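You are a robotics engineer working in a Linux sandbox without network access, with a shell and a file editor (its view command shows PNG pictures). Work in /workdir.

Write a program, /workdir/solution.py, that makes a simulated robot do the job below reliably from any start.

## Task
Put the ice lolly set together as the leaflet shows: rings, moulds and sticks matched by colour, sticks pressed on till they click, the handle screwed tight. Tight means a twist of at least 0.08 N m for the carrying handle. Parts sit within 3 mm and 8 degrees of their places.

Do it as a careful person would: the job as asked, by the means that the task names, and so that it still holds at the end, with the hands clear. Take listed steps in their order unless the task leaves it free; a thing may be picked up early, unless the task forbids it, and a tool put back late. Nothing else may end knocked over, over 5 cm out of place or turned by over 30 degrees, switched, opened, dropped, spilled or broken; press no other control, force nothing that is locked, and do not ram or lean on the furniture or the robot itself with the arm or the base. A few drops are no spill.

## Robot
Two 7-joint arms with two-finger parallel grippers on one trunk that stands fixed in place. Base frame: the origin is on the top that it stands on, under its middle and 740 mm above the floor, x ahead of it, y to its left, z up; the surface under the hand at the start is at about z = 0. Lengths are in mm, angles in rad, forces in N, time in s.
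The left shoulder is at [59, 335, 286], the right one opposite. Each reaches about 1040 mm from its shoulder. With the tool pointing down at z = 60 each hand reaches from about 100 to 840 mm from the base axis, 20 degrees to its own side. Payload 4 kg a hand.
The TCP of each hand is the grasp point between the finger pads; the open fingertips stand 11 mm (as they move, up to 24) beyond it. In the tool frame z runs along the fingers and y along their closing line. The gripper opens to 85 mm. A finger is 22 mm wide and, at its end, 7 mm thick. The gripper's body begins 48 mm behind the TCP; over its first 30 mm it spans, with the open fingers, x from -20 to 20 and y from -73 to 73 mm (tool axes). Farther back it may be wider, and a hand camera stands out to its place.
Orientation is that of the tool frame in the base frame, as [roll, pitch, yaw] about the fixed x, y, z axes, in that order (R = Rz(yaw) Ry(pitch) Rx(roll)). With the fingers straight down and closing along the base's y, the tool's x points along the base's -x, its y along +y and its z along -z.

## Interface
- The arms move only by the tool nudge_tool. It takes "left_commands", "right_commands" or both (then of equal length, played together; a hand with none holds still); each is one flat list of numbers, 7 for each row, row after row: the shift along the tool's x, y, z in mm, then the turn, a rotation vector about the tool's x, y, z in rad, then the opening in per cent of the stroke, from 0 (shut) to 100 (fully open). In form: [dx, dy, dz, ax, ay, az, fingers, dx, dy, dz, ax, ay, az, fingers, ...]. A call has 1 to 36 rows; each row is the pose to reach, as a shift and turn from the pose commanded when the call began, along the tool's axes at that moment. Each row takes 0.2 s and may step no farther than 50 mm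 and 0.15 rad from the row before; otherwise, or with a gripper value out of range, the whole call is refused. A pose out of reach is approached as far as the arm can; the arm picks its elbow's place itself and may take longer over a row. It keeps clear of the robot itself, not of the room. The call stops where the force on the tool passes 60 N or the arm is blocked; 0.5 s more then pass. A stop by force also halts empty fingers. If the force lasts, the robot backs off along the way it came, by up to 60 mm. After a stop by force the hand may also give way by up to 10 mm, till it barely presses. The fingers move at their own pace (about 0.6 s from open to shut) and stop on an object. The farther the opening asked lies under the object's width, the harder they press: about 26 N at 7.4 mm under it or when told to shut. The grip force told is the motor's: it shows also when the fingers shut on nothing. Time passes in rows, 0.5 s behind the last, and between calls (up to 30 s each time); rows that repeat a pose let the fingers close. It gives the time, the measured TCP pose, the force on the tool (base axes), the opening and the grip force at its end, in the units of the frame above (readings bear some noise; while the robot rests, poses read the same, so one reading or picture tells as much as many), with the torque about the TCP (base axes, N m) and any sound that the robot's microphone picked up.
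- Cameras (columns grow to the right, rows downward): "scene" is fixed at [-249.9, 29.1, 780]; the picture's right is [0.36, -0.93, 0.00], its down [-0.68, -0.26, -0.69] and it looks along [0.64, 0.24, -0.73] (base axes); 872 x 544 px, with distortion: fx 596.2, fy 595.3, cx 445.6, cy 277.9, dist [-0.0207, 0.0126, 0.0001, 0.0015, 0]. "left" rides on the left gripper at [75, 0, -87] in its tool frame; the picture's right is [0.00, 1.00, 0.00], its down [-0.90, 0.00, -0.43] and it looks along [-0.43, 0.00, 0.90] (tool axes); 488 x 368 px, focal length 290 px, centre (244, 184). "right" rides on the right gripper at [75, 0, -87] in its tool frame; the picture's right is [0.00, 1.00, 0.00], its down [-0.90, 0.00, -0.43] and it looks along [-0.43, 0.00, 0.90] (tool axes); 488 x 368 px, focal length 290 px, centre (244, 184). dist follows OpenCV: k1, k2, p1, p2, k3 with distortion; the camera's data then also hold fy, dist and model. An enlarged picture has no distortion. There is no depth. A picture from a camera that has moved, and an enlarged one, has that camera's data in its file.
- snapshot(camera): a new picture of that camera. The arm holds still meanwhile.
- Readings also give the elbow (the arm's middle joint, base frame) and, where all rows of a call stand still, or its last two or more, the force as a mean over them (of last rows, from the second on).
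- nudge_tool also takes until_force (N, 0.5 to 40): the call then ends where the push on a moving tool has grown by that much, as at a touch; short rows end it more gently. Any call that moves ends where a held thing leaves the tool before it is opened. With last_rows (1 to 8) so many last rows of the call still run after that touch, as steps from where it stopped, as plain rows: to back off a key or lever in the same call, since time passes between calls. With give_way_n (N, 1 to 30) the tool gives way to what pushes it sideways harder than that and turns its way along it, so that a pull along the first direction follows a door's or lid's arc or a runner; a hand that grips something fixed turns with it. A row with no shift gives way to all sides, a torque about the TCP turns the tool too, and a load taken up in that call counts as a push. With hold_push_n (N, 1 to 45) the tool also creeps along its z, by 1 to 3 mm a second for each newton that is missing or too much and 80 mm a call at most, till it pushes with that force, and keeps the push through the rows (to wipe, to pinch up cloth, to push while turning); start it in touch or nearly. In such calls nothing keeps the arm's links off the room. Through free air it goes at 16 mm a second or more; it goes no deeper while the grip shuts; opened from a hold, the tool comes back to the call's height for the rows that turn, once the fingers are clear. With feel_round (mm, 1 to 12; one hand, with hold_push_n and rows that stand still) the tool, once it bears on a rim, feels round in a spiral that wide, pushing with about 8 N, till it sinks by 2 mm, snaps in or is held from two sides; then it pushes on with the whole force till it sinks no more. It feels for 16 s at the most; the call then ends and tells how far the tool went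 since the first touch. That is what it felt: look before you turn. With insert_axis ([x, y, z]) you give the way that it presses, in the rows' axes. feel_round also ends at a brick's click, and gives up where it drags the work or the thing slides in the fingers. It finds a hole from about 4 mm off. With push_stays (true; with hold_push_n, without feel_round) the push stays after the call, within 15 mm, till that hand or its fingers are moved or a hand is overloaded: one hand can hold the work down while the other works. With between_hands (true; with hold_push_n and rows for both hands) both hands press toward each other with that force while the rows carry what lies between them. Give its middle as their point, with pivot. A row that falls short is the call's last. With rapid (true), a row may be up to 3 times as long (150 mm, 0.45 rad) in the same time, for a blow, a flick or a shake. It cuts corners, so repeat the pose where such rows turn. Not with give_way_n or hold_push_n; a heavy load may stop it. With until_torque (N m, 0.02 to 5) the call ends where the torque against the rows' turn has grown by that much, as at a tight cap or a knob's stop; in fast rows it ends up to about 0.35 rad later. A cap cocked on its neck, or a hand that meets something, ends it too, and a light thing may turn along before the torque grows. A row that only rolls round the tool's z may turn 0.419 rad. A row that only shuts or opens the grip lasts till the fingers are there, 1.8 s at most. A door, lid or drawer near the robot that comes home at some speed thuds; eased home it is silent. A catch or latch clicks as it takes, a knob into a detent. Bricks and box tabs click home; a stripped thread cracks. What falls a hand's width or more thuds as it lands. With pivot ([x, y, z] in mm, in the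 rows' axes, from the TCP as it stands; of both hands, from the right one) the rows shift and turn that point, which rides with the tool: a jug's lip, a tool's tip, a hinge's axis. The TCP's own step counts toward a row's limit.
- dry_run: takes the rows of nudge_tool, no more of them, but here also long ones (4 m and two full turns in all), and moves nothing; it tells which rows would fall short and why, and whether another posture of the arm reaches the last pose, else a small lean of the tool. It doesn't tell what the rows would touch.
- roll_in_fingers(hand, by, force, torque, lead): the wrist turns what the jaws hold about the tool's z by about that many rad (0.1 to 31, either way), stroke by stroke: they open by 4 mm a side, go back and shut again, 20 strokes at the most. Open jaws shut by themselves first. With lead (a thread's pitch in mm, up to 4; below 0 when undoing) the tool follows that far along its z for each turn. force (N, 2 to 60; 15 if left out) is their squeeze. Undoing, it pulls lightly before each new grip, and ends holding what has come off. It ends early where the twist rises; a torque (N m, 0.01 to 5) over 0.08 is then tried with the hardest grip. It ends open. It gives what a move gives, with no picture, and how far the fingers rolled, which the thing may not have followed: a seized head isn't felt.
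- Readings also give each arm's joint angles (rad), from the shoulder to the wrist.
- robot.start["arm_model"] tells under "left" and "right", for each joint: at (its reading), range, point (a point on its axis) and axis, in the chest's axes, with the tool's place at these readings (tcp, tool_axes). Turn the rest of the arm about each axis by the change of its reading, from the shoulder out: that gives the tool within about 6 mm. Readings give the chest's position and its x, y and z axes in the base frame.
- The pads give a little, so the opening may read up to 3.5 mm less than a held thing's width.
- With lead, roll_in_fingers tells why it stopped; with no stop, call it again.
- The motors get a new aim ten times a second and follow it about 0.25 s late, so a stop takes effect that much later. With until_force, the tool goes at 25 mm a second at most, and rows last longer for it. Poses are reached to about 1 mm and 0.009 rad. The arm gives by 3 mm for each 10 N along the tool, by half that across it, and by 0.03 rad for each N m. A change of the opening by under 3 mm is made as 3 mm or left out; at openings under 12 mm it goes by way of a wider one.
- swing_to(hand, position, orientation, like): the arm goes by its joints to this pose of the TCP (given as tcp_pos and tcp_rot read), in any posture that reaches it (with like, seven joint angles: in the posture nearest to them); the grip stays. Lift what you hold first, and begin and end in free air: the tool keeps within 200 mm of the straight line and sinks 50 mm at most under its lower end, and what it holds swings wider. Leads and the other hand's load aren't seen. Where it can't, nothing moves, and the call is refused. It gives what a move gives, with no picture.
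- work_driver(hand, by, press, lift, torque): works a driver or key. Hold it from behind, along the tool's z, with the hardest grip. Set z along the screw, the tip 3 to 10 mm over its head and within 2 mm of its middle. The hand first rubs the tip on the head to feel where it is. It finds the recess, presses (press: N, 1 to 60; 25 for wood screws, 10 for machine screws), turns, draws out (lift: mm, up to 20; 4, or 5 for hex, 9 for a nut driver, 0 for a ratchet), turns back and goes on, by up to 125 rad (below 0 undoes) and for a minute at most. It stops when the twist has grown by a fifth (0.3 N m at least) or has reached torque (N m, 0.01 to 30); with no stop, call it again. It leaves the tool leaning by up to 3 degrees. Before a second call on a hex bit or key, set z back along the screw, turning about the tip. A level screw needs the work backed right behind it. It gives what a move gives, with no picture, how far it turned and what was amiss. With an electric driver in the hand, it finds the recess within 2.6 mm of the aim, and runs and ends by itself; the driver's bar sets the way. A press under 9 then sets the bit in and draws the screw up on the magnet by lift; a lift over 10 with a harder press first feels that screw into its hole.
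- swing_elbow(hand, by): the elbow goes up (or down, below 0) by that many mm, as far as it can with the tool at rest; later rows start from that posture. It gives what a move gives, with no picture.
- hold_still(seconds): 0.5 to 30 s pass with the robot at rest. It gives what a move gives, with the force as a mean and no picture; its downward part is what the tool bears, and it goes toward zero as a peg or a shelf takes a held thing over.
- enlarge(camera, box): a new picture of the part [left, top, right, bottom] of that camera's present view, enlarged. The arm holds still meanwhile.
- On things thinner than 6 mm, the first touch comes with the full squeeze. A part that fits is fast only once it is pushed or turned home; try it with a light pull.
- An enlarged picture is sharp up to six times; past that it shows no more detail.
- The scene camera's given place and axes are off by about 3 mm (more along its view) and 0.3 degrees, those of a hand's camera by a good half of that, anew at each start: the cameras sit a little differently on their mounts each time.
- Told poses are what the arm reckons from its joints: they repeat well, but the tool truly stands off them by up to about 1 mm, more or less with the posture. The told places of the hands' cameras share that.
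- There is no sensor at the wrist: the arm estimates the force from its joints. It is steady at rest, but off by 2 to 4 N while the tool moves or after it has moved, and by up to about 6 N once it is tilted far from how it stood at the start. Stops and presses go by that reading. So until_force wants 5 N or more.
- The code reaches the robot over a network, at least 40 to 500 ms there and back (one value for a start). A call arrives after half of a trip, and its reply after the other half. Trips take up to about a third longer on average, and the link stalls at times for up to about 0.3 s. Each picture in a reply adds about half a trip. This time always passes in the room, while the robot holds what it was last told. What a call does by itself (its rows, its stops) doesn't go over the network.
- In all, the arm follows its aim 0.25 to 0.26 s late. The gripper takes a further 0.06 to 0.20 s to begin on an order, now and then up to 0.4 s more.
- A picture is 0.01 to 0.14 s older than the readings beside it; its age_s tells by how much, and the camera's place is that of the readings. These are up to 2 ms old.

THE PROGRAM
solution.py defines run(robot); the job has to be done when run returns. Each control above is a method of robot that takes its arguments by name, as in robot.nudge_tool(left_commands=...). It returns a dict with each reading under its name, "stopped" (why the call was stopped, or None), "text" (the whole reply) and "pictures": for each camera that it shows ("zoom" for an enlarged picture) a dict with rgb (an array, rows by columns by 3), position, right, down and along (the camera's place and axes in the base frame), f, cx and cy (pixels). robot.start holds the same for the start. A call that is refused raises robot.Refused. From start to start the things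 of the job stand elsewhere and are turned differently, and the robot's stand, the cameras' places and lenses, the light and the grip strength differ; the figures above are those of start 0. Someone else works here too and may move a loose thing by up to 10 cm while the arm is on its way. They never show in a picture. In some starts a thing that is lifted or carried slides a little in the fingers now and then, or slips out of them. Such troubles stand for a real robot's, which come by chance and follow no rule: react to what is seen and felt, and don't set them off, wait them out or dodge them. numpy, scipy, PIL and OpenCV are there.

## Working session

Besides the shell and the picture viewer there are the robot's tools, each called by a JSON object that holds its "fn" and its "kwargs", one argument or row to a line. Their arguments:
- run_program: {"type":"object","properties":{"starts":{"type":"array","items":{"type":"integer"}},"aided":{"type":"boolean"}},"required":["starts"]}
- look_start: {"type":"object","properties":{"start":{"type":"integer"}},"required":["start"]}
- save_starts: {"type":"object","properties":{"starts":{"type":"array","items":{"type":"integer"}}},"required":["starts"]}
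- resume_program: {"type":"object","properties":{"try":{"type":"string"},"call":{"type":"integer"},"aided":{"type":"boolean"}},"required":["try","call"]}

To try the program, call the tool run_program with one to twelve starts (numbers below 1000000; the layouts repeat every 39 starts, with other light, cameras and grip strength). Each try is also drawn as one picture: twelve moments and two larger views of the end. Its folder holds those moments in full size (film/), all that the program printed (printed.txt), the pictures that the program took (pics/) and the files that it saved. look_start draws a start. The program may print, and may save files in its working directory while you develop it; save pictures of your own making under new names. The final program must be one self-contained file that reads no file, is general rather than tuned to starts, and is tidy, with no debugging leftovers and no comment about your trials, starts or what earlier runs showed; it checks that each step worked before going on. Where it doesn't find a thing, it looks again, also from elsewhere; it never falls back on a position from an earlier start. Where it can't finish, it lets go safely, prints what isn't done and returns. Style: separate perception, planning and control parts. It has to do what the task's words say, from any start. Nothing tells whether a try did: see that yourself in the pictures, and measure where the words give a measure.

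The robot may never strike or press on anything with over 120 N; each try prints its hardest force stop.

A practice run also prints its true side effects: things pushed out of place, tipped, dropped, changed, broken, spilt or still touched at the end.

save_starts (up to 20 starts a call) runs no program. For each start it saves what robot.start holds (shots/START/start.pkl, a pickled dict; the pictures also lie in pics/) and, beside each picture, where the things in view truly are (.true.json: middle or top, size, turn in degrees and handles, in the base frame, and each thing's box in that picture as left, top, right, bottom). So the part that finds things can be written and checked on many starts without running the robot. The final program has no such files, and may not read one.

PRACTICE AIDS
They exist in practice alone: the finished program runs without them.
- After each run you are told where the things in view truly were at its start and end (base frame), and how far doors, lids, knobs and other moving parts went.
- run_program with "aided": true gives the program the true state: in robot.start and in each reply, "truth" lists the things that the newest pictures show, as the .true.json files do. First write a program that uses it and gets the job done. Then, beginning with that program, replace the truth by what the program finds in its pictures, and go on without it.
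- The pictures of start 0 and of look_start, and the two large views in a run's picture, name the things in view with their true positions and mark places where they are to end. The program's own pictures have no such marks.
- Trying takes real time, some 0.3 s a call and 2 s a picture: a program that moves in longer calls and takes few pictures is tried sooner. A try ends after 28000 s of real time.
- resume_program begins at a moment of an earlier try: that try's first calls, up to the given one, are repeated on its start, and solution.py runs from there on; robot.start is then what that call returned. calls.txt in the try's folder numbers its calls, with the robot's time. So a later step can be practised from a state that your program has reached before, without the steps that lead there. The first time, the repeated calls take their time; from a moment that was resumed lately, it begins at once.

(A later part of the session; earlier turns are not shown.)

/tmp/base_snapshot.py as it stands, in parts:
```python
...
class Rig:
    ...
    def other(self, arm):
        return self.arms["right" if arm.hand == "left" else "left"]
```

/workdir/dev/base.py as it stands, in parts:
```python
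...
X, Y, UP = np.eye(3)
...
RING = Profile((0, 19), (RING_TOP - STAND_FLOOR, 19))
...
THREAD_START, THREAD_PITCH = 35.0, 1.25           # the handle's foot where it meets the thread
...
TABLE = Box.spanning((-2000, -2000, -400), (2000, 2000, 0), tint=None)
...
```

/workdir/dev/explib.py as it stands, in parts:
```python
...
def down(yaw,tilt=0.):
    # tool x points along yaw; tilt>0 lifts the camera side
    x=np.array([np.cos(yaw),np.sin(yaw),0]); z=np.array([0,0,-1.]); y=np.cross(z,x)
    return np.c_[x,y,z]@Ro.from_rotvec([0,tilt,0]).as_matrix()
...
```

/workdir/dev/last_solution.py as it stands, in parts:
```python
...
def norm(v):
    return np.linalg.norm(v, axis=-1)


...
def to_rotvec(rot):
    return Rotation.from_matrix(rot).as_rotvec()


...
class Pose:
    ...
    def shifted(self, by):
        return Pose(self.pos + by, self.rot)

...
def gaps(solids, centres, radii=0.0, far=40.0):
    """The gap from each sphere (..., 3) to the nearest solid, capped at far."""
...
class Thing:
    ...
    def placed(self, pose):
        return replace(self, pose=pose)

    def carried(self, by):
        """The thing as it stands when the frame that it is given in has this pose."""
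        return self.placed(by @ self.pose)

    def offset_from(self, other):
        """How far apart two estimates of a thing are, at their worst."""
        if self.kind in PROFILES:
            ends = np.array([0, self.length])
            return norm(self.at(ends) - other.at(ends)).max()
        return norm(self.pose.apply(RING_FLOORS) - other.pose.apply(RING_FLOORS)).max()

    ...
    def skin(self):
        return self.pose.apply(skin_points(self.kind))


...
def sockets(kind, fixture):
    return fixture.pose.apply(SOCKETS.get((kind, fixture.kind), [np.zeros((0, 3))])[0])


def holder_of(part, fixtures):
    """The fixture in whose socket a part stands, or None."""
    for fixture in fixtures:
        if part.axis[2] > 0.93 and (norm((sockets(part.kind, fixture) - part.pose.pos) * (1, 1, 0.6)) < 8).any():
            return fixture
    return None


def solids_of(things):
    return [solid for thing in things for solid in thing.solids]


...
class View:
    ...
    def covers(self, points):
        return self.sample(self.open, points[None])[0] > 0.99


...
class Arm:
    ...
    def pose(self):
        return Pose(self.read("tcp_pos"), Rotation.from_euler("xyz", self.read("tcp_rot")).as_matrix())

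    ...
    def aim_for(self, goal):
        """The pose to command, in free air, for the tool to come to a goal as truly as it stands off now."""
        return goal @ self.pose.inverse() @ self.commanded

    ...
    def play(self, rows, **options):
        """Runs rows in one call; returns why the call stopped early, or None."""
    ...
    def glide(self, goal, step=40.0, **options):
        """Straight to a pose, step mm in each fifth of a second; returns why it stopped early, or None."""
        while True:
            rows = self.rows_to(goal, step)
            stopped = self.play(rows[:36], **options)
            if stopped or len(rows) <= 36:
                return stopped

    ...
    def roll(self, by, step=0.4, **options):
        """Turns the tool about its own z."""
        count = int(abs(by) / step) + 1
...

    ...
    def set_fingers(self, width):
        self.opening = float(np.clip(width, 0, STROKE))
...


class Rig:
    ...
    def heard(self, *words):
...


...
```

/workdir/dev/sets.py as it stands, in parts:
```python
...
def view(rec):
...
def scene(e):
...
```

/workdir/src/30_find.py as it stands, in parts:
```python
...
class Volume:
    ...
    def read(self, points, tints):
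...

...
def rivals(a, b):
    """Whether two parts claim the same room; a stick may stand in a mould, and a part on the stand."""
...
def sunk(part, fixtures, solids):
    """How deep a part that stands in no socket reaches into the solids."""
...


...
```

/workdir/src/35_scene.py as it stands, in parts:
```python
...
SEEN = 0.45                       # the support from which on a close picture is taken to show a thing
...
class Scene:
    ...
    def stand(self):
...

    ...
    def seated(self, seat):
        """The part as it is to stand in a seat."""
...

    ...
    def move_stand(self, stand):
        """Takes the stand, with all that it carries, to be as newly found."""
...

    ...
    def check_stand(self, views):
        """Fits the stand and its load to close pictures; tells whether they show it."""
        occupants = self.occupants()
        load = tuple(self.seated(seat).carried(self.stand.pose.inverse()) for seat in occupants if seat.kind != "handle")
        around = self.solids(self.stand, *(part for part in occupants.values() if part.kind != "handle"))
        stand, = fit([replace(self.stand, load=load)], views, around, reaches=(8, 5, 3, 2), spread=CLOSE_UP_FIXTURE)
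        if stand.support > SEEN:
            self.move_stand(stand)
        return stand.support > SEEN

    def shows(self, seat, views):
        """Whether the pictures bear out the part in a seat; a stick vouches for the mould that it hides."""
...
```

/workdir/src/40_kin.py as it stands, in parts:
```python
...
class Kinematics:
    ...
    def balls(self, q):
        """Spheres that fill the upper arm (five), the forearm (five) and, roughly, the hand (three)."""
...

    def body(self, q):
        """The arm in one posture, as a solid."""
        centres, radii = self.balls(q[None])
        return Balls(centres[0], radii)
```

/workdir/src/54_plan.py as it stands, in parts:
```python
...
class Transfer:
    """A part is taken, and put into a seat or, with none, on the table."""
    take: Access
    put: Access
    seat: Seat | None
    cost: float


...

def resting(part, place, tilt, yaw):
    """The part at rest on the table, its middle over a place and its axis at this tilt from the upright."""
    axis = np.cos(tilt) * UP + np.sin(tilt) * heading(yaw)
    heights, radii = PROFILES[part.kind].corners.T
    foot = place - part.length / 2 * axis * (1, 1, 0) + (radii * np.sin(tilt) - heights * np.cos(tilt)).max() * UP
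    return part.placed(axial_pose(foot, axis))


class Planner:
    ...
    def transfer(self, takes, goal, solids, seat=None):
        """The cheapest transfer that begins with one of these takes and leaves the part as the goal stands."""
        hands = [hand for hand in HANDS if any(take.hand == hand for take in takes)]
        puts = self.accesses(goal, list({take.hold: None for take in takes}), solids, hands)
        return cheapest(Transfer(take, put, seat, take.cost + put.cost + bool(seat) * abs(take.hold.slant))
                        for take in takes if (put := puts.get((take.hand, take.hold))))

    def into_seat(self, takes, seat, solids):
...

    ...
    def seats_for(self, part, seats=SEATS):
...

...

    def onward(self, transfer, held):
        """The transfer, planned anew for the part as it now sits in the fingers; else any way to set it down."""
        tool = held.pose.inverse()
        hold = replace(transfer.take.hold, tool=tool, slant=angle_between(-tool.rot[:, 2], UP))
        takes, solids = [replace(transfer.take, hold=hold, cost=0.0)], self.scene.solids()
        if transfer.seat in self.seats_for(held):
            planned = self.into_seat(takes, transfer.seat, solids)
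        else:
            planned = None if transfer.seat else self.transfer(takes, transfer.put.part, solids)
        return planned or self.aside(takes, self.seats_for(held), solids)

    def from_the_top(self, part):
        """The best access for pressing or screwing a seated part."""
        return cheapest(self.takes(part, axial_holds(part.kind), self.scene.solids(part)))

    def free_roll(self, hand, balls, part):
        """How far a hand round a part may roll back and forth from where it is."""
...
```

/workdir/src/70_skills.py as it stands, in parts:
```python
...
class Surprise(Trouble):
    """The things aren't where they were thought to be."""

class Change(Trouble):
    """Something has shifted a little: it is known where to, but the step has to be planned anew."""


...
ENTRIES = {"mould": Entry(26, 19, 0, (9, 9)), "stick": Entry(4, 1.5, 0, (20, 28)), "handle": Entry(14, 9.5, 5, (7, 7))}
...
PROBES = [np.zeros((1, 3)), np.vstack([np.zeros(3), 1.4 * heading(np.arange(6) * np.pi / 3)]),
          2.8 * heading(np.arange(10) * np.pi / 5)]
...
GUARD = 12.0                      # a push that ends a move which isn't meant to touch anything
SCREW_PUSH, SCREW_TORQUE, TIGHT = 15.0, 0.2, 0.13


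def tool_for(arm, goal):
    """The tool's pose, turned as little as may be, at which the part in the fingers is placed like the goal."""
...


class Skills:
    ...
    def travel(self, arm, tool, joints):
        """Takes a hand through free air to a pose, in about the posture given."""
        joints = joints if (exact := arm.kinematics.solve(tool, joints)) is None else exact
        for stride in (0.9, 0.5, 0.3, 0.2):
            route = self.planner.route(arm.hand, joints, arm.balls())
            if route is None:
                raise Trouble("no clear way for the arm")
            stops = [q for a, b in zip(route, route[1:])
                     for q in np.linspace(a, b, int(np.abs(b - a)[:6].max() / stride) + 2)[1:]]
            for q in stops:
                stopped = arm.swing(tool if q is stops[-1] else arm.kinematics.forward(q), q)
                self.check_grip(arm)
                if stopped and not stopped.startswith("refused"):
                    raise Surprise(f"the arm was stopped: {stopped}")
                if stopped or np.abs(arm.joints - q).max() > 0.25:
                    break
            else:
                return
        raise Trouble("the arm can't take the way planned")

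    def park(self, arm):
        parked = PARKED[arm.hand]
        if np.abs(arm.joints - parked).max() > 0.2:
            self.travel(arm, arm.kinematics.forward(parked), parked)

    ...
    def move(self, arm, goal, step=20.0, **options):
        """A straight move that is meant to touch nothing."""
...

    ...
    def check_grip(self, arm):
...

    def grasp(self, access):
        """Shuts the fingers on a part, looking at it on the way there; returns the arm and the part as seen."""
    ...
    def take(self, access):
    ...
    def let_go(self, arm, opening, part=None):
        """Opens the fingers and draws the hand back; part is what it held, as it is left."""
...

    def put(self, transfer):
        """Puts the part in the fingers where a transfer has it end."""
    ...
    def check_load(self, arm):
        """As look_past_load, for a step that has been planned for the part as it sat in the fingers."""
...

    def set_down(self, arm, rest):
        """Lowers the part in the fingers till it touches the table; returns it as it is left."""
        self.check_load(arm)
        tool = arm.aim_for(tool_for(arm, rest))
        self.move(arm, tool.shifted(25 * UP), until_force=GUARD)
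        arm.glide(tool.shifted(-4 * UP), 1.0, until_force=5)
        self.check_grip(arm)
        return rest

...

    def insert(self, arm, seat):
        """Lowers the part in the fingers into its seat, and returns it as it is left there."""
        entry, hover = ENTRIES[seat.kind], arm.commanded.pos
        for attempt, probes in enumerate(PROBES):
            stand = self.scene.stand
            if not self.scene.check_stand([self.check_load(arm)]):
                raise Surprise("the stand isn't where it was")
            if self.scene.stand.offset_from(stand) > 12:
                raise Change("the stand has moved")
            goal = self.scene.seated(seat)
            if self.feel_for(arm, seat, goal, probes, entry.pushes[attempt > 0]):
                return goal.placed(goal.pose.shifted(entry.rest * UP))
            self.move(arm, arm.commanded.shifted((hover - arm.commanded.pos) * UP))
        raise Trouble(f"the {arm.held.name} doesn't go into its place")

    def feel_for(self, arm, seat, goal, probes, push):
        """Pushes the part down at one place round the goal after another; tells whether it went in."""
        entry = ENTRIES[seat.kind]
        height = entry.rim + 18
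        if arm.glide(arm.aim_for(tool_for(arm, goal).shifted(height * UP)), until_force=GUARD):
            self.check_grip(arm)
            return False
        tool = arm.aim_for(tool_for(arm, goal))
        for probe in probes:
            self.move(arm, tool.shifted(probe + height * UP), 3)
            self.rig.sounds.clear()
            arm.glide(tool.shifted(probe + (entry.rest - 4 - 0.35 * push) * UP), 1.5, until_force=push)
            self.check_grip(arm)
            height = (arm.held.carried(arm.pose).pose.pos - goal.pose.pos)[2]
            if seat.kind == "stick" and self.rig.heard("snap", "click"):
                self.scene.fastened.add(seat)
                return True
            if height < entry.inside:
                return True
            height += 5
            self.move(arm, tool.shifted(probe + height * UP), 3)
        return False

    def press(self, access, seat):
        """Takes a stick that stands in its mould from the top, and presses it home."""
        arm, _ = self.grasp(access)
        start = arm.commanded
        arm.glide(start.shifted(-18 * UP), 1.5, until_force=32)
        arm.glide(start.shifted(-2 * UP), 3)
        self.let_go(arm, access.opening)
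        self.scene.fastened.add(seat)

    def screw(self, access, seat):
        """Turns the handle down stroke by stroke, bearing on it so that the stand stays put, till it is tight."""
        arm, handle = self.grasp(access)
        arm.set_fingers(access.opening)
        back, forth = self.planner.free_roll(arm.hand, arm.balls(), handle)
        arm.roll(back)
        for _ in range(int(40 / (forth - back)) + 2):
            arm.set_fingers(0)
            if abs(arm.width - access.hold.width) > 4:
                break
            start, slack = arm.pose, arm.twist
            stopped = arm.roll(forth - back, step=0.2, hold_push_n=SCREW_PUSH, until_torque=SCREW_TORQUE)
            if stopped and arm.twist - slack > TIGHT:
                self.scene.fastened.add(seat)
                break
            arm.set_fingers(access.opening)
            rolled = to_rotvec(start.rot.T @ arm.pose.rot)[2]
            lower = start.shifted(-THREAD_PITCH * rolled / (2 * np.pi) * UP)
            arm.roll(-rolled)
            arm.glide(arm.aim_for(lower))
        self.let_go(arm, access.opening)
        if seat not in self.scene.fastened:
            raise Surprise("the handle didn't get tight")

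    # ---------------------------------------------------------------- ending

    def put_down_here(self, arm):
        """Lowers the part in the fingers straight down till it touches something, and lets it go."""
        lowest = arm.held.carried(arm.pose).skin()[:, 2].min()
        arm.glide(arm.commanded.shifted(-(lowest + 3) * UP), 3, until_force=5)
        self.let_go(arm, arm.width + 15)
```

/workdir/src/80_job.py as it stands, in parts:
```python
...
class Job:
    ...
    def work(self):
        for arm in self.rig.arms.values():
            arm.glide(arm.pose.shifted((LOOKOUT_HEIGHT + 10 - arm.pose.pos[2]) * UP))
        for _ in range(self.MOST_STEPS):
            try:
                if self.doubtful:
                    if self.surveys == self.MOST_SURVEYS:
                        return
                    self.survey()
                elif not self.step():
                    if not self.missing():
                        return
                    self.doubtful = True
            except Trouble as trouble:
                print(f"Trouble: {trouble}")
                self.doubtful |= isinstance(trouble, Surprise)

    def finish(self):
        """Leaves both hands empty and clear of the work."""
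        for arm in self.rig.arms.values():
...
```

```bash
cd /workdir && cat src/30_find.py && cat dev/debug.py && cat dev/t14.py
```

```text
# ======================================================================================
# Perception: finding things in a set of pictures
# ======================================================================================

SURE = 0.7                        # the support from which on a part isn't looked for any more


class Volume:
    """For each cell of the space over the table, the mean of the tints that the pictures show there."""

    LOW, HIGH, CELL = np.array([-20.0, -440, 0]), np.array([800.0, 720, 176]), 4.0

    def __init__(self, views, fixtures=()):
        self.shape = ((self.HIGH - self.LOW) / self.CELL).astype(int)
        self.values = np.zeros((*self.shape[[2, 1, 0]], len(TINTS)), np.float32)
        blocks = [solid.corners() for solid in solids_of(fixtures) if isinstance(solid, Box)]
        images = [without_white(view, fixtures) for view in views]
        self.seen = np.full(self.values.shape[:3], 0.5, np.float32)
        for layer, (values, seen) in enumerate(zip(self.values, self.seen)):
            for view, image in zip(views, images):
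                tints, weight = self.layer(view, image, layer * self.CELL, blocks)
                values += tints * weight[..., None]
                seen += weight
            values /= seen[..., None]

    def layer(self, view, image, z, blocks):
        """A picture's tints laid on the level z, and where it sees that level past the blocks."""
        camera, size = view.camera, tuple(self.shape[:2])
        lens = np.array([[view.focal, 0, view.centre[0]], [0, view.focal, view.centre[1]], [0, 0, 1]])
        warp = lens @ camera.rot.T @ np.column_stack([self.CELL * X, self.CELL * Y, self.LOW + z * UP - camera.pos])
        tints, weight = (cv2.warpPerspective(source, warp, size, flags=cv2.INTER_LINEAR | cv2.WARP_INVERSE_MAP)
                         for source in (image, view.open))
        weight *= warp[2, 0] * np.arange(size[0]) + warp[2, 1] * np.arange(size[1])[:, None] + warp[2, 2] > 0
        for corners in blocks:
            above = part_above(corners, z + 1)
            if len(above) and above[:, 2].max() < camera.pos[2] - 20:
                shadow = camera.pos + (above - camera.pos) * (camera.pos[2] - z) / (camera.pos[2] - above[:, 2:])
                cells = np.round((shadow - self.LOW)[:, :2] / self.CELL).astype(np.int32)
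                cv2.fillConvexPoly(weight, cv2.convexHull(cells), 0)
        return tints, weight

    def read(self, points, tints):
        cells = np.clip(((points - self.LOW) / self.CELL + 0.5).astype(int), 0, self.shape - 1)
        return self.values[cells[..., 2], cells[..., 1], cells[..., 0], tints]

    def places(self, chosen):
        """The places of the cells chosen by a mask that begins at the table."""
        return self.LOW + self.CELL * np.argwhere(chosen)[:, ::-1]


def without_white(view, fixtures):
    """A picture's tints, less the white of the leaflet and the stand."""
    keep = np.ones(view.open.shape, np.float32)
    for fixture in fixtures:
        if fixture.kind in ("leaflet", "stand"):
            points = fixture.solids[0].outline(view.camera.pos)[0]
            view.blank(keep, points[view.camera.local(points)[:, 2] > 20])
    return np.dstack([view.tints[..., :-1], view.tints[..., -1] * cv2.erode(keep, np.ones((5, 5)))])


def part_above(corners, z):
    """Points whose hull is the part of a convex body that lies above the level z."""
    high, low = corners[corners[:, 2] > z], corners[corners[:, 2] <= z]
    share = (high[:, None, 2:] - z) / (high[:, None, 2:] - low[:, 2:])
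    return np.vstack([high, (high[:, None] + share * (low - high[:, None])).reshape(-1, 3)])


def distinct(things, apart, most):
    kept = []
    for thing in things:
        if all(thing.offset_from(other) > apart for other in kept):
            kept.append(thing)
            if len(kept) == most:
                break
    return kept


def propose_fixture(kind, volume, taken):
    """Likely places of a fixture: where its outline has its tints just inside, and not just outside."""
    probes = []
    for solid in FIXTURES[kind]:
        if solid.tint:
            points, normals = solid.outline(1e4 * UP)
            step = 1.0 if solid.tint in COLOURS else 0.3 if "board" in kind else 0.6
            probes += [(point - 3 * normal, point + 5 * normal, TINTS.index(solid.tint), step)
                       for point, normal in zip(points, normals) if point[2] < 150]
    inside, outside, tints, steps = map(np.array, zip(*probes[::len(probes) // 70]))
    border, (width, height) = 60, volume.shape[:2]
    layer = cache(lambda z, tint: np.pad(volume.values[z, ..., tint], border, "edge"))
    best, yaws = np.zeros((2, height, width), np.float32)
    for yaw in np.arange(0, 2 * np.pi, np.radians(2 if kind == "leaflet" else 3)):
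        cells = np.round(np.array([inside, outside]) @ turn(UP, yaw).T / volume.CELL).astype(int) + (border, border, 0)
        score = np.zeros_like(best)
        for (x, y, z), (u, v, _), tint, step in zip(*cells, tints, steps):
            rise = layer(z, tint)[y:y + height, x:x + width] - layer(z, tint)[v:v + height, u:u + width]
            score += np.clip(rise / np.float32(step), -0.3, 1)
        yaws[score > best] = yaw
        best = np.maximum(best, score)
    peaks = np.argwhere(best == ndimage.maximum_filter(best, 7))
    peaks = sorted(peaks, key=lambda peak: -best[tuple(peak)])[:60]
    things = [Thing(kind, "pale", flat_pose(*(volume.LOW[:2] + volume.CELL * np.array([x, y])), yaws[y, x]),
                    best[y, x] / len(tints)) for y, x in peaks]
    return [thing for thing in things if gaps(taken, thing.pose.apply(inside * 0.85 + UP)).min() > 0][:4]


@cache
def part_template(kind):
    """Points about a part's middle, for each of its slices: five within it, then one on either side."""
    profile = PROFILES[kind]
    heights = np.array([*np.linspace(4, profile.length - 4, 9), *([54, 55, 56] if kind == "stick" else [])])
    radii = profile.radius_at(heights)[:, None, None]
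    within, beside = np.array([0 * X, X, -X, Y, -Y]) * (radii - 4), np.array([Y, -Y]) * (radii + 6)
    return np.concatenate([within, beside], 1) + (heights[:, None, None] - profile.length / 2) * UP


def best_of_each_region(states, scores, count):
    regions = np.round(states[:, :2] / 40) @ (1000, 1)
    order = np.lexsort((-scores, regions))
    chosen = order[np.arange(len(order)) - np.searchsorted(regions[order], regions[order]) < count]
    chosen = chosen[np.argsort(-scores[chosen])[:1500]]
    return states[chosen], scores[chosen]


def propose_parts(kind, colour, volume, fixtures, solids, rng):
    """Likely poses of parts of one kind and colour: first those in the fixtures' sockets, then the loose ones.

    Random poses (middle and axis) walk uphill, towards having the tint within them and not beside them."""
    template, half = part_template(kind), PROFILES[kind].length / 2
    places = volume.places(volume.values[..., TINTS.index(colour)] > 0.4)
    places = places[(gaps(solids, places, far=9) > (8 if colour == "pale" else 2)) & (places[:, 2] < 130)]
    if not len(places):
        return []

    def score(states):
        points = axial_pose(states[:, :3], states[:, 3:]).apply(template.reshape(-1, 3))
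        tints = volume.read(points, TINTS.index(colour)).reshape(len(states), -1, 7)
        return (tints[..., :5].mean(-1) - (1.0 if colour == "pale" else 0.5) * tints[..., 5:].max(-1)).mean(-1)

    count = 80000 if colour == "pale" else 16000
    states = np.hstack([rng.choice(places, count) + rng.normal(0, 4, (count, 3)), unit(rng.normal(size=(count, 3)))])
    states, scores = best_of_each_region(states, np.concatenate([*map(score, np.split(states, 16))]), 25)
    for step in np.geomspace(5, 0.7, 50):
        tried = states + step * np.array([1, 1, 1, 0.04, 0.04, 0.04]) * rng.standard_normal(states.shape)
        tried_scores = score(tried)
        better = tried_scores > scores
        states[better], scores[better] = tried[better], tried_scores[better]
    states, scores = best_of_each_region(states, scores, 8)
    upright = np.array([(*(foot + half * UP), *UP) for fixture in fixtures for foot in sockets(kind, fixture)])
    best = [*(upright[(score(upright) > 0.2) | (kind == "handle")] if len(upright) else []), *states[scores > 0.25 * scores[0]]]
    return distinct((Thing(kind, colour, axial_pose(state[:3] - half * unit(state[3:]), state[3:]))
                     for state in best), 18, 50)


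def find_fixtures(views, eyes):
    """The fixtures that the pictures show, by kind. The stand, found first, sets the cameras' mounts right."""
    volume, found = Volume(views), {}
    for kind in FIXTURES:
        taken, best, merit = solids_of(found.values()), None, 0.0
        for guess in propose_fixture(kind, volume, taken):
            if guess.support + 0.65 > merit:
                thing, = fit([guess], views, taken, reaches=(10, 7, 4, 2.5))
                if guess.support + thing.support > merit and thing.support > 0.3:
                    best, merit = thing, guess.support + thing.support
        if best:
            found[kind], = fit([best], views, taken, reaches=(4, 2.5), eyes=eyes if kind == "stand" else ())
    return found


def rivals(a, b):
    """Whether two parts claim the same room; a stick may stand in a mould, and a part on the stand."""
    if {a.kind, b.kind} == {"mould", "stick"}:
        mould, stick = (a, b) if a.kind == "mould" else (b, a)
        if mould.axis @ stick.axis > 0.9 and norm(stick.at(53) - mould.at(mould.length)) < 14:
            return False
    return any((gaps(one.solids, other.skin(), far=1) < -1.5).mean() > 0.06 for one, other in ((a, b), (b, a)))


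def pick_out(candidates):
    """The best borne-out parts, no more than the set has of each, and no two in the same room."""
    parts = []
    for part in sorted(candidates, key=lambda part: -part.support):
        wanted = sum(other.name == part.name for other in parts) < COUNTS[part.kind]
        if wanted and part.support > 0.3 and not any(rivals(part, other) for other in parts):
            parts.append(part)
    return parts


def sunk(part, fixtures, solids):
    """How deep a part that stands in no socket reaches into the solids."""
    return 0.0 if holder_of(part, fixtures) else -gaps(solids, part.skin(), far=1).min()


def settled(part, fixtures, solids):
    """The part, moved a little up or down till it just bears on what is under it."""
    holder = holder_of(part, fixtures)
    if holder and holder.kind == "stand":
        return part
    if holder:
        return part.placed(part.pose.shifted((sockets(part.kind, holder)[0] - part.pose.pos) * UP))
    lifts = np.arange(-4, 4.1, 0.5)
    free = gaps(solids, part.skin() + lifts[:, None, None] * UP, far=2).min(-1) > -0.3
    return part.placed(part.pose.shifted(lifts[free.argmax()] * UP)) if free[-1] and not free[0] else part


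def flipped(part):
    """The part turned end for end; a stick's disc stays where it is."""
    return part.placed(axial_pose(part.at(111 if part.kind == "stick" else part.length), -part.axis))


def find_parts(views, volume, fixtures, solids, certain, likely):
    """The parts, besides the certain ones, that the pictures show among these fixtures and other solids."""
    solids, rng = [*solids, *solids_of(fixtures)], np.random.default_rng(0)
    certain = [replace(part, support=1.0) for part in certain]
    candidates = [*certain, *(part for part in fit(likely, views, solids + solids_of(certain)) if part.support > SURE - 0.15)]
    for colour, kind in [*itertools.product(COLOURS[::-1], ("mould", "stick")), ("pale", "handle")]:
        tries = 12
        for guess in propose_parts(kind, colour, volume, fixtures, solids, rng):
            sure = [part for part in pick_out(candidates) if part.support > SURE]
            if not tries or sum(part.name == guess.name for part in sure) == COUNTS[kind]:
                break
            if sunk(guess, fixtures, solids) > 13 or any(rivals(guess, part) for part in sure):
                continue
            tries -= 1
            fitted = fit([guess], views, solids + solids_of(sure), reaches=(9, 6, 4, 2.5))
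            if fitted[0].support > 0.3 and not holder_of(fitted[0], fixtures):
                fitted += fit([flipped(fitted[0])], views, solids + solids_of(sure), reaches=(9, 6, 4, 2.5))
            candidates += [part for part in fitted if sunk(part, fixtures, solids) < 4.5]
    return [part for part in pick_out(candidates) if part not in certain]


def find_wall(volume, leaflet):
    """The wall behind the leaflet: it begins at the line where the table's wood gives way to a paler tint."""
    along, across = np.arange(-800, 800, 8.0)[:, None], np.arange(90, 320, 4.0)[:, None, None]
    best, wall = -np.inf, None
    for skew in np.radians(np.arange(-20, 21)):
        frame = leaflet.pose @ Pose(np.zeros(3), turn(UP, skew))
        pale = volume.read(frame.apply(along * X + across * Y), TINTS.index("pale")).mean(-1)
        steps = pale[4:] - pale[:-4]
        if steps.max() > best:
            best, start = steps.max(), across[steps.argmax()].item()
            wall = Box.spanning((-1500, start, 0), (1500, start + 300, 1500), frame, None)
    return wall


def find_bare_table(volume):
    """Places on a coarse grid where there is nothing but the table's wood for 90 mm round."""
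    bare = (np.abs(volume.values[0]).sum(-1) < 0.3) & (volume.seen[0] > 1)
    roomy = ndimage.distance_transform_edt(np.pad(bare, 1))[1:-1, 1:-1] * volume.CELL > 90
    grid = np.zeros_like(roomy)
    grid[::5, ::5] = True
    return volume.places((roomy & grid)[None])


def find_clutter(volume, solids):
    """Balls round the broad patches of colour on the table that are none of these solids."""
    patches = ndimage.binary_opening(volume.values[0, ..., :len(COLOURS)].max(-1) > 0.7, iterations=4)
    places = volume.places(patches[None])[::10]
    places = places[gaps(solids, places, far=60) > 50]
    return [Balls(places + 15 * UP, np.full(len(places), 35.0))] if len(places) else []

# ---- development hooks
import pickle, time, traceback, resource
cv2.setNumThreads(1)
np.set_printoptions(suppress=True, linewidth=250)
_N={'stand':'lolly stand','leaflet':'lolly leaflet','stick board':'stick board','mould board':'mould board','mould':'lolly mould','stick':'lolly stick','handle':'carrying handle'}
class Recorder:
    def __init__(s, robot):
        s.r=robot; s.start=robot.start; s.Refused=robot.Refused; s.f=open('calls.pkl','wb'); s.truth=[]; s.t=0; s.n=0
        pickle.dump({k:v for k,v in robot.start.items() if k!='pictures'},s.f)
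    def __getattr__(s, name):
        def call(**kw):
            s.n+=1
            if s.t>_LIMIT or _TROUBLES[0]>_MOST: raise SystemError('dev abort')
            try: r=getattr(s.r,name)(**kw)
            except s.Refused as e:
                pickle.dump((name,kw,str(e)),s.f); print(f'   #{s.n} REFUSED',name,str(e)[:300]); raise
            c=dict(r); c['pictures']={k:{**v,'rgb':cv2.imencode('.png',v['rgb'])[1]} for k,v in (r.get('pictures') or {}).items()}
            pickle.dump((name,kw,c),s.f); s.f.flush()
            if r.get('pictures') and r.get('truth') is not None: s.truth=r['truth']
            s.t=r.get('t',s.t)
            if name=='dry_run':
                if 'fall short' in r['text']: print('   dry',r['text'][:300])
            elif name!='snapshot':
                h=kw.get('hand') or ('left' if 'left_commands' in kw else 'right')
                extra=[l[:160] for l in r['text'].split('\n') if not l.startswith(('left','right','chest','t:','truth'))]
                o={k:v for k,v in kw.items() if k not in('hand','position','orientation','like','left_commands','right_commands')}
                print(f"   #{s.n} {s.t:.0f}s {name[:5]} {h[0]}",r[h+'_tcp_pos'],'F',r[h+'_contact_force'],'Mz',r[h+'_moment'][2],'w',r[h+'_grip_width'],*([o] if o else []),*extra)
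            return r
        return call
def _err(thing):
    c=[np.array(t['centre']) for t in _R.truth if t['name']==_N[thing.kind]]
    m=thing.middle if thing.kind in PROFILES else thing.pose.pos+22*UP
    return min((m-x for x in c),key=norm).round(1) if c else None
def _hook(owner,name,after):
    f=owner[name] if isinstance(owner,dict) else getattr(owner,name)
    def g(*a,**k):
        t=time.process_time(); r=f(*a,**k); after(r,time.process_time()-t,*a); return r
    if isinstance(owner,dict): owner[name]=g
    else: setattr(owner,name,g)
def _tr(t): return t and f"{t.take.part.name} {t.take.part.middle.round()} tilt{np.degrees(np.arccos(t.take.part.axis[2])):.0f} {t.take.hand} slant{np.degrees(t.take.hold.slant):.0f} w{t.take.hold.width} open{t.take.opening:.0f} -> {tuple(t.seat) if t.seat else t.put.part.middle.round()} cost {t.take.cost:.1f}+{t.put.cost:.1f}"
_hook(Planner,'next_transfer',lambda r,dt,*a: print(f'PLAN {_R.t:.0f}s ({dt:.0f}s)',_tr(r),flush=True))
_hook(Planner,'onward',lambda r,dt,*a: print(f' onward ({dt:.0f}s)',_tr(r)))
_hook(Scene,'take_in',lambda r,dt,s,*a: print(f'SURVEY {_R.t:.0f}s ({dt:.0f}s)',r,len(s.parts),'seated',len(s.occupants()) if r else 0,[f'{p.name} {p.support:.2f}' for p in s.parts if p.support<0.75],f'{resource.getrusage(0).ru_maxrss//1024}MB'))
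_hook(Scene,'check_part',lambda r,dt,s,p,*a: print('  part',p.name,f'({dt:.1f}s)',*(('sup',round(r.support,2),'moved',(r.middle-p.middle).round(1),'err',_err(r)) if r else ('NOT SEEN',_err(p)))))
_hook(Scene,'check_stand',lambda r,dt,s,*a: print('  stand',r,s.stand.pose.pos.round(1),round(np.degrees(np.arctan2(s.stand.pose.rot[1,0],s.stand.pose.rot[0,0])),1),'sup',round(s.stand.support,2),'err',_err(s.stand)))
_hook(globals(),'fit',lambda r,dt,*a: r and len(a)>1 and _SUP.append(r[0].support))
_SUP=[]
_hook(Scene,'shows',lambda r,dt,s,seat,v: print('  shows',tuple(seat),r,round(_SUP[-1],2)))
_hook(globals(),'check_held',lambda r,dt,h,v,tool,ar: print('  held',f'({dt:.1f}s)',*(('sup',round(r.support,2),'foot',r.pose.pos.round(1),'moved',(r.pose.pos-h.pose.pos).round(1),'axis',r.axis.round(3),'err',_err(r.carried(tool))) if r else ('NOT SEEN',))))
_LIMIT,_MOST,_TROUBLES=1600,7,[0]
def _count(self,*a): _TROUBLES[0]+=not isinstance(self,Change); Exception.__init__(self,*a)
Trouble.__init__=_count
_run=run
def run(robot):
    global _R
    _R=Recorder(robot); import builtins; log=open('log.txt','w')
    globals()['print']=lambda *a,**k: builtins.print(*a,file=log,flush=True)
    try: _run(_R)
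    except Exception: print(traceback.format_exc()); builtins.print('EXCEPTION')
    print(f'END {_R.t:.0f}s cpu {time.process_time():.0f}s')
import sys,time; sys.path.insert(0,'dev')
import data,base as B
from base import *
def balls(w,held=None):
    c,r=gripper_balls(round(w))
    if held: k=held.skin(); c=np.vstack([c,k]); r=np.concatenate([r,np.full(len(k),2.)])
    return c,r
for s in map(int,sys.argv[1:]):
    sc,arms=data.world(s,B); pl=Planner(sc,arms); o=[]; t0=time.time(); tr=0; L=0
    for h in HANDS: arms[h].joints=PARKED[h]
    def go(h,q,b):
        global tr,L
        t=time.time(); r=pl.route(h,q,b); tr+=time.time()-t
        if r is None:
            sp=pl.space(h,sc.solids()); e=np.array([arms[h].joints,q]); o.append(f'NOROUTE {h} {e.round(2).tolist()} {sp.arm_gaps(e,b).round()} {sp.link_gaps(e).round()} {[arms[h].kinematics.forward(x).pos.round().tolist() for x in e]}')
        else: L+=sum(0.75+np.abs(a-b).max()/0.35 for a,b in zip(r,r[1:]))
        arms[h].joints=q
    for n in range(25):
        t=pl.next_transfer()
        if not t: break
        h=t.take.hand; p=t.take.part; oh=other_hand(h)
        if np.abs(arms[oh].joints-PARKED[oh]).max()>0.01: go(oh,PARKED[oh],balls(30))
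        go(h,t.take.backed,balls(t.take.opening)); sc.parts.remove(p); arms[h].joints=t.take.lifted
        held=p.carried(t.take.tool.inverse()); go(h,t.put.lifted,balls(t.take.hold.width,held)); arms[h].joints=t.put.backed
        sc.parts.append(p.placed(t.put.part.pose))
        if t.cost>3.5 or not t.seat:
            o.append(f"{p.kind[0]}{h[0].upper()}{np.degrees(t.take.hold.slant):.0f}"+('' if t.seat else f'>({t.put.part.middle[0]:.0f},{t.put.part.middle[1]:.0f})')+f":{t.take.cost:.1f}+{t.put.cost:.1f}")
    print(s,len(sc.occupants()),f'n{n} {time.time()-t0:.0f}s/{tr:.0f}s swing{L:.0f}',*o,*[f'LEFT {p.name}{p.middle.round()} t{np.degrees(np.arccos(p.axis[2])):.0f} e{pl.effort_for(p,sc.solids(p)):.1f}' for p in sc.loose()],flush=True)
    if '-v' in __import__('os').environ.get('V',''):
        for p in sc.loose():
            so=sc.solids(p); T=pl.takes(p,all_holds(p.kind),so); print([(t.hand[0],round(np.degrees(t.hold.slant)),t.hold.width,round(t.cost,1)) for t in T])
            seat=pl.seats_for(p)[0]; g=sc.seated(seat); print(g.pose.pos.round())
            print('puts',sorted({(h[0],round(np.degrees(k.slant))) for h,k in pl.accesses(g,all_holds(p.kind),so,sift=True)}))
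            for r in pl.rests(p,so):
                f=pl.transfer(T,r,so); on=pl.takes(r,all_holds(p.kind),so)
                print(r.middle.round(),r.axis.round(1),f and round(f.cost,1),sorted({(t.hand[0],round(np.degrees(t.hold.slant))) for t in on if abs(t.hold.slant)<1.4 and t.hold.width>12}))
```

```bash
cd /workdir && export OMP_NUM_THREADS=1 OPENBLAS_NUM_THREADS=1 && python3 - <<'EOF'
import re
def sub(path, old, new):
    s=open(path).read(); assert s.count(old)==1,(path,old,s.count(old)); open(path,'w').write(s.replace(old,new))

# ghosts
sub('src/30_find.py','''def settled(part, fixtures, solids):''','''def afloat(part, fixtures):
    """Whether a part hangs in the air, higher than it could lie on another."""
    return not holder_of(part, fixtures) and gaps([TABLE, *solids_of(fixtures)], part.skin()).min() > 25


def settled(part, fixtures, solids):''')
sub('src/30_find.py','''            if sunk(guess, fixtures, solids) > 13 or any(rivals(guess, part) for part in sure):''',
'''            if sunk(guess, fixtures, solids) > 13 or afloat(guess, fixtures) or any(rivals(guess, part) for part in sure):''')

# blind stand
sub('src/35_scene.py','''        """Fits the stand and its load to close pictures; tells whether they show it."""''',
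'''        """Fits the stand and its load to close pictures; tells whether they agree with its being there."""''')
sub('src/35_scene.py','''            self.move_stand(stand)
        return stand.support > SEEN
''','''            self.move_stand(stand)
        ring_tops = sockets("mould", stand) + RING.length * UP
        return stand.support > SEEN or np.any([view.covers(ring_tops) for view in views], 0).sum() < 3
''')

# posture likeness
sub('src/40_kin.py','''    def body(self, q):''','''    def alike(self, q, other):
        """Whether two postures are much the same; joints whose axes are in line may make up for each other."""
        centres, apart = self.balls(np.array([q, other]))[0], np.abs(q - other)
        return apart.max() < 0.25 or (apart[5] < 0.25 and norm(centres[0] - centres[1]).max() < 40)

    def body(self, q):''')
sub('src/70_skills.py','''                if stopped or np.abs(arm.joints - q).max() > 0.25:''','''                if stopped or not arm.kinematics.alike(arm.joints, q):''')
sub('src/70_skills.py','''        for stride in (0.9, 0.5, 0.3, 0.2):''','''        for stride in (0.9, 0.6, 0.4, 0.3, 0.2):''')
sub('src/70_skills.py','''        if np.abs(arm.joints - parked).max() > 0.2:''','''        if not arm.kinematics.alike(arm.joints, parked):''')

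# end-on holds
sub('src/54_plan.py','''def resting(part, place, tilt, yaw):''','''def seating_cost(hold):
    """What a hold costs for slanting, and more where the camera looks along the part and so can't tell how it sits."""
    return abs(hold.slant) + 3.0 * (0.2 < hold.slant < 1.2)


def resting(part, place, tilt, yaw):''')
sub('src/54_plan.py','''bool(seat) * abs(take.hold.slant))''','''bool(seat) * seating_cost(take.hold))''')
sub('src/54_plan.py','''    def onward(self, transfer, held):
        """The transfer, planned anew for the part as it now sits in the fingers; else any way to set it down."""''',
'''    def onward(self, transfer, held):
        """The transfer, planned anew for the part as it now sits in the fingers; else any way to set it down."""''')
sub('src/54_plan.py','''        if transfer.seat in self.seats_for(held):
            planned = self.into_seat(takes, transfer.seat, solids)
        else:
            planned = None if transfer.seat else self.transfer(takes, transfer.put.part, solids)
        return planned or''','''        planned = None
        if transfer.seat in self.seats_for(held):
            planned = self.into_seat(takes, transfer.seat, solids)
        elif transfer.put and not transfer.seat:
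            planned = self.transfer(takes, transfer.put.part, solids)
        return planned or''')
sub('src/54_plan.py','''    put: Access
    seat''','''    put: Access | None            # none once it has been given up
    seat''')

s=open('src/70_skills.py').read()
a=s.index('    def insert(self, arm, seat):'); b=s.index('    def press(self, access, seat):')
s=s[:a]+'''    def insert(self, arm, seat):
        """Lowers the part in the fingers into its seat, and returns it as it is left there."""
        entry, hover = ENTRIES[seat.kind], arm.commanded.pos
        for attempt, probes in enumerate(PROBES):
            if self.close_in(arm, seat) and self.feel_for(arm, seat, probes, entry.pushes[attempt > 0]):
                part = self.scene.seated(seat)
                return part.placed(part.pose.shifted(entry.rest * UP))
            self.move(arm, arm.commanded.shifted((hover - arm.commanded.pos) * UP))
        raise Misfit(f"the {arm.held.name} doesn't go into its place")

    def close_in(self, arm, seat):
        """Brings the part in the fingers just over its seat, with a look before and after; tells whether it got there."""
        views = [self.check_load(arm)]
        self.check_stand(views)
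        tool = arm.aim_for(tool_for(arm, self.scene.seated(seat)))
        if arm.glide(tool.shifted((ENTRIES[seat.kind].rim + CLEARANCE) * UP), until_force=GUARD):
            self.check_grip(arm)
            return False
        self.check_stand([*views, self.check_load(arm)])
        return True

    def check_stand(self, views):
        before = self.scene.stand
        if not self.scene.check_stand(views):
            raise Surprise("the stand isn't where it was")
        if self.scene.stand.offset_from(before) > 12:
            raise Change("the stand has moved")

    def feel_for(self, arm, seat, probes, push):
        """Pushes the part down at one place round its seat after another; tells whether it went in."""
        entry, goal = ENTRIES[seat.kind], self.scene.seated(seat)
        tool, height = arm.aim_for(tool_for(arm, goal)), entry.rim + CLEARANCE
        for probe in probes:
            self.move(arm, tool.shifted(probe + height * UP), 3)
            self.rig.sounds.clear()
            touched = arm.glide(tool.shifted(probe + (entry.rest - 6 - 0.35 * push) * UP), 1.5, until_force=push)
            self.check_grip(arm)
            if seat.kind == "stick" and self.rig.heard("snap", "click"):
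                self.scene.fastened.add(seat)
                return True
            height = (arm.held.carried(arm.pose).pose.pos - goal.pose.pos)[2]
            if not touched or height < entry.inside:
                return bool(touched)
            height += 5
            self.move(arm, tool.shifted(probe + height * UP), 3)
        return False

'''+s[b:]
a=s.index('    def screw(self, access, seat):'); b=s.index('    # ---------------------------------------------------------------- ending')
s=s[:a]+'''    def screw(self, access, seat):
        """Turns the handle down stroke by stroke till it is tight."""
        arm, handle = self.grasp(access)
        arm.set_fingers(access.opening)
        twists, (back, forth) = [arm.twist], self.planner.free_roll(arm.hand, arm.balls(), handle)
        arm.roll(back)
        start, turned = arm.pose, 0.0
        while turned < MOST_TURNING and seat not in self.scene.fastened:
            twists.append(arm.twist)
            arm.set_fingers(0)
            if abs(arm.width - access.hold.width) > 4:
                break
            if self.stroke(arm, forth - back, twists):
                self.scene.fastened.add(seat)
            arm.set_fingers(access.opening)
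            rolled = to_rotvec(start.rot.T @ arm.pose.rot)[2] % (2 * np.pi)
            turned += rolled
            arm.roll(-rolled)
            arm.glide(arm.aim_for(start.shifted(-min(THREAD_PITCH * turned / (2 * np.pi), 5) * UP)))
        self.let_go(arm, access.opening)
        if seat not in self.scene.fastened:
            raise Surprise("the handle didn't get tight")

    def stroke(self, arm, angle, twists):
        """Turns what the fingers hold by steps; tells whether it has got tight. twists gathers the readings so far."""
        count, level = int(angle / 0.4) + 1, arm.pose.pos[2]
        for _ in range(count):
            slack = np.median(twists)
            twists.append(self.bear_and_turn(arm, angle / count))
            if twists[-1] > slack + TIGHT and np.mean([self.bear_and_turn(arm, 0.08) for _ in range(3)]) > slack + TIGHT:
                return True
            if arm.pose.pos[2] < level - 6:       # the fingers are sliding off
                break
        return False

    def bear_and_turn(self, arm, angle):
        """Turns the hand, bearing down so that the stand stays put and yielding sideways; returns the twist left."""
        aside = YIELDING * arm.read("contact_force") @ arm.pose.rot[:, :2]
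        arm.play(np.outer([0.5, 1, 1, 1], [*aside, 0, 0, 0, angle]), hold_push_n=SCREW_PUSH, push_stays=True)
        return arm.twist

'''+s[b:]
s=s.replace('''SCREW_PUSH, SCREW_TORQUE, TIGHT = 15.0, 0.2, 0.13
''','''CLEARANCE = 18.0                  # a part is lined up this high over the opening of its seat
SCREW_PUSH = 12.0
YIELDING = 0.15                   # mm that a turning hand gives way for each N from the side
TIGHT = 0.18                      # the twist asked for, and the readings' scatter on top
MOST_TURNING = 40.0
''')
s=s.replace('''class Change(Trouble):''','''class Misfit(Surprise):
    """A part doesn't go into its seat as it is held."""


class Change(Trouble):''')
s=s.replace("arm.glide(tool.shifted(-4 * UP), 1.0, until_force=5)","arm.glide(tool.shifted(-7 * UP), 1.0, until_force=5)")
open('src/70_skills.py','w').write(s)

sub('src/80_job.py','''                self.doubtful |= isinstance(trouble, Surprise)
''','''                self.doubtful |= isinstance(trouble, Surprise)
                if isinstance(trouble, Misfit):
                    self.transfer = replace(self.transfer, put=None, seat=None)
''')
EOF
python3 dev/build.py && python3 dev/build.py dev/debug.py && grep -n "def aside" -A18 src/54_plan.py | head -5; sed -n 1,60p dev/data.py
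```

```text
129:    def aside(self, takes, seats, solids, beat=np.inf):
130-        """The best transfer to the table from where the part goes on into one of the seats, if it costs under beat."""
131-        best = None
132-        floor = min((take.cost for take in takes), default=np.inf) + DETOUR
133-        for rest in self.rests(takes[0].part, solids) if floor < beat else ():
import pickle, glob, json, numpy as np
def path(s): return sorted(glob.glob(f'/workdir/runs/01[1-4]_start{s}/log.pkl'))[-1]
def log(s): return pickle.load(open(path(s),'rb'))
def start(s): return pickle.load(open(f'/workdir/shots/{s}/start.pkl','rb'))
def truth(s):
    out={}
    for e in log(s):
        for t in e['truth'] or []:
            out[(t['name'],tuple(t['centre']))]=t
    for c in ['scene','left','right']:
        for t in json.load(open(f'/workdir/shots/{s}/pics/000_{c}.true.json'))['things']:
            out.setdefault((t['name'],tuple(t['centre'])),t)
    res=[]
    for k,t in sorted(out.items()):
        if not any(r['name']==t['name'] and np.linalg.norm(np.subtract(r['centre'],t['centre']))<4 for r in res): res.append(t)
    return res
def views(s,B):
    from scipy.spatial.transform import Rotation
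    eyes={h:B.Eye() for h in B.HANDS}; out=[]
    for e in log(s)[:15]:
        h=e['hand']; r=e['readings']
        out.append(B.View(e['pic'],eyes[h],B.Pose(np.array(r[h+'_tcp_pos']),Rotation.from_euler('xyz',r[h+'_tcp_rot']).as_matrix()),r[h+'_grip_width']))
    for e in eyes.values(): e.balance([v for v in out if v.eye is e])
    return out,eyes
def world(s,B):
    import types
    st=start(s); chest=B.Pose(np.array(st['chest position']),np.array(st['chest axes']).T)
    arms={h:types.SimpleNamespace(hand=h,kinematics=B.Kinematics(st['arm_model'][h],chest),joints=np.array(st[h+'_joint angles'])) for h in B.HANDS}
    sc=B.Scene([a.kinematics.column for a in arms.values()]); d=pickle.load(open(f'/workdir/v/scene{s}.pkl','rb'))
    sc.fixtures={k:B.Thing(k,'pale',B.Pose(*v)) for k,v in d['fixtures'].items()}
    sc.parts=[B.Thing(k,c,B.Pose(p,r)) for k,c,p,r in d['parts']]
    p,r,h=d['wall']; sc.surroundings=[B.TABLE,B.Box(B.Pose(p,r),h,None),*[B.Balls(*b) for b in d['clutter']]]; sc.bare=d['bare']
    sc.parts=[sc.settled(p,p) for p in sc.parts]
    return sc,arms
```

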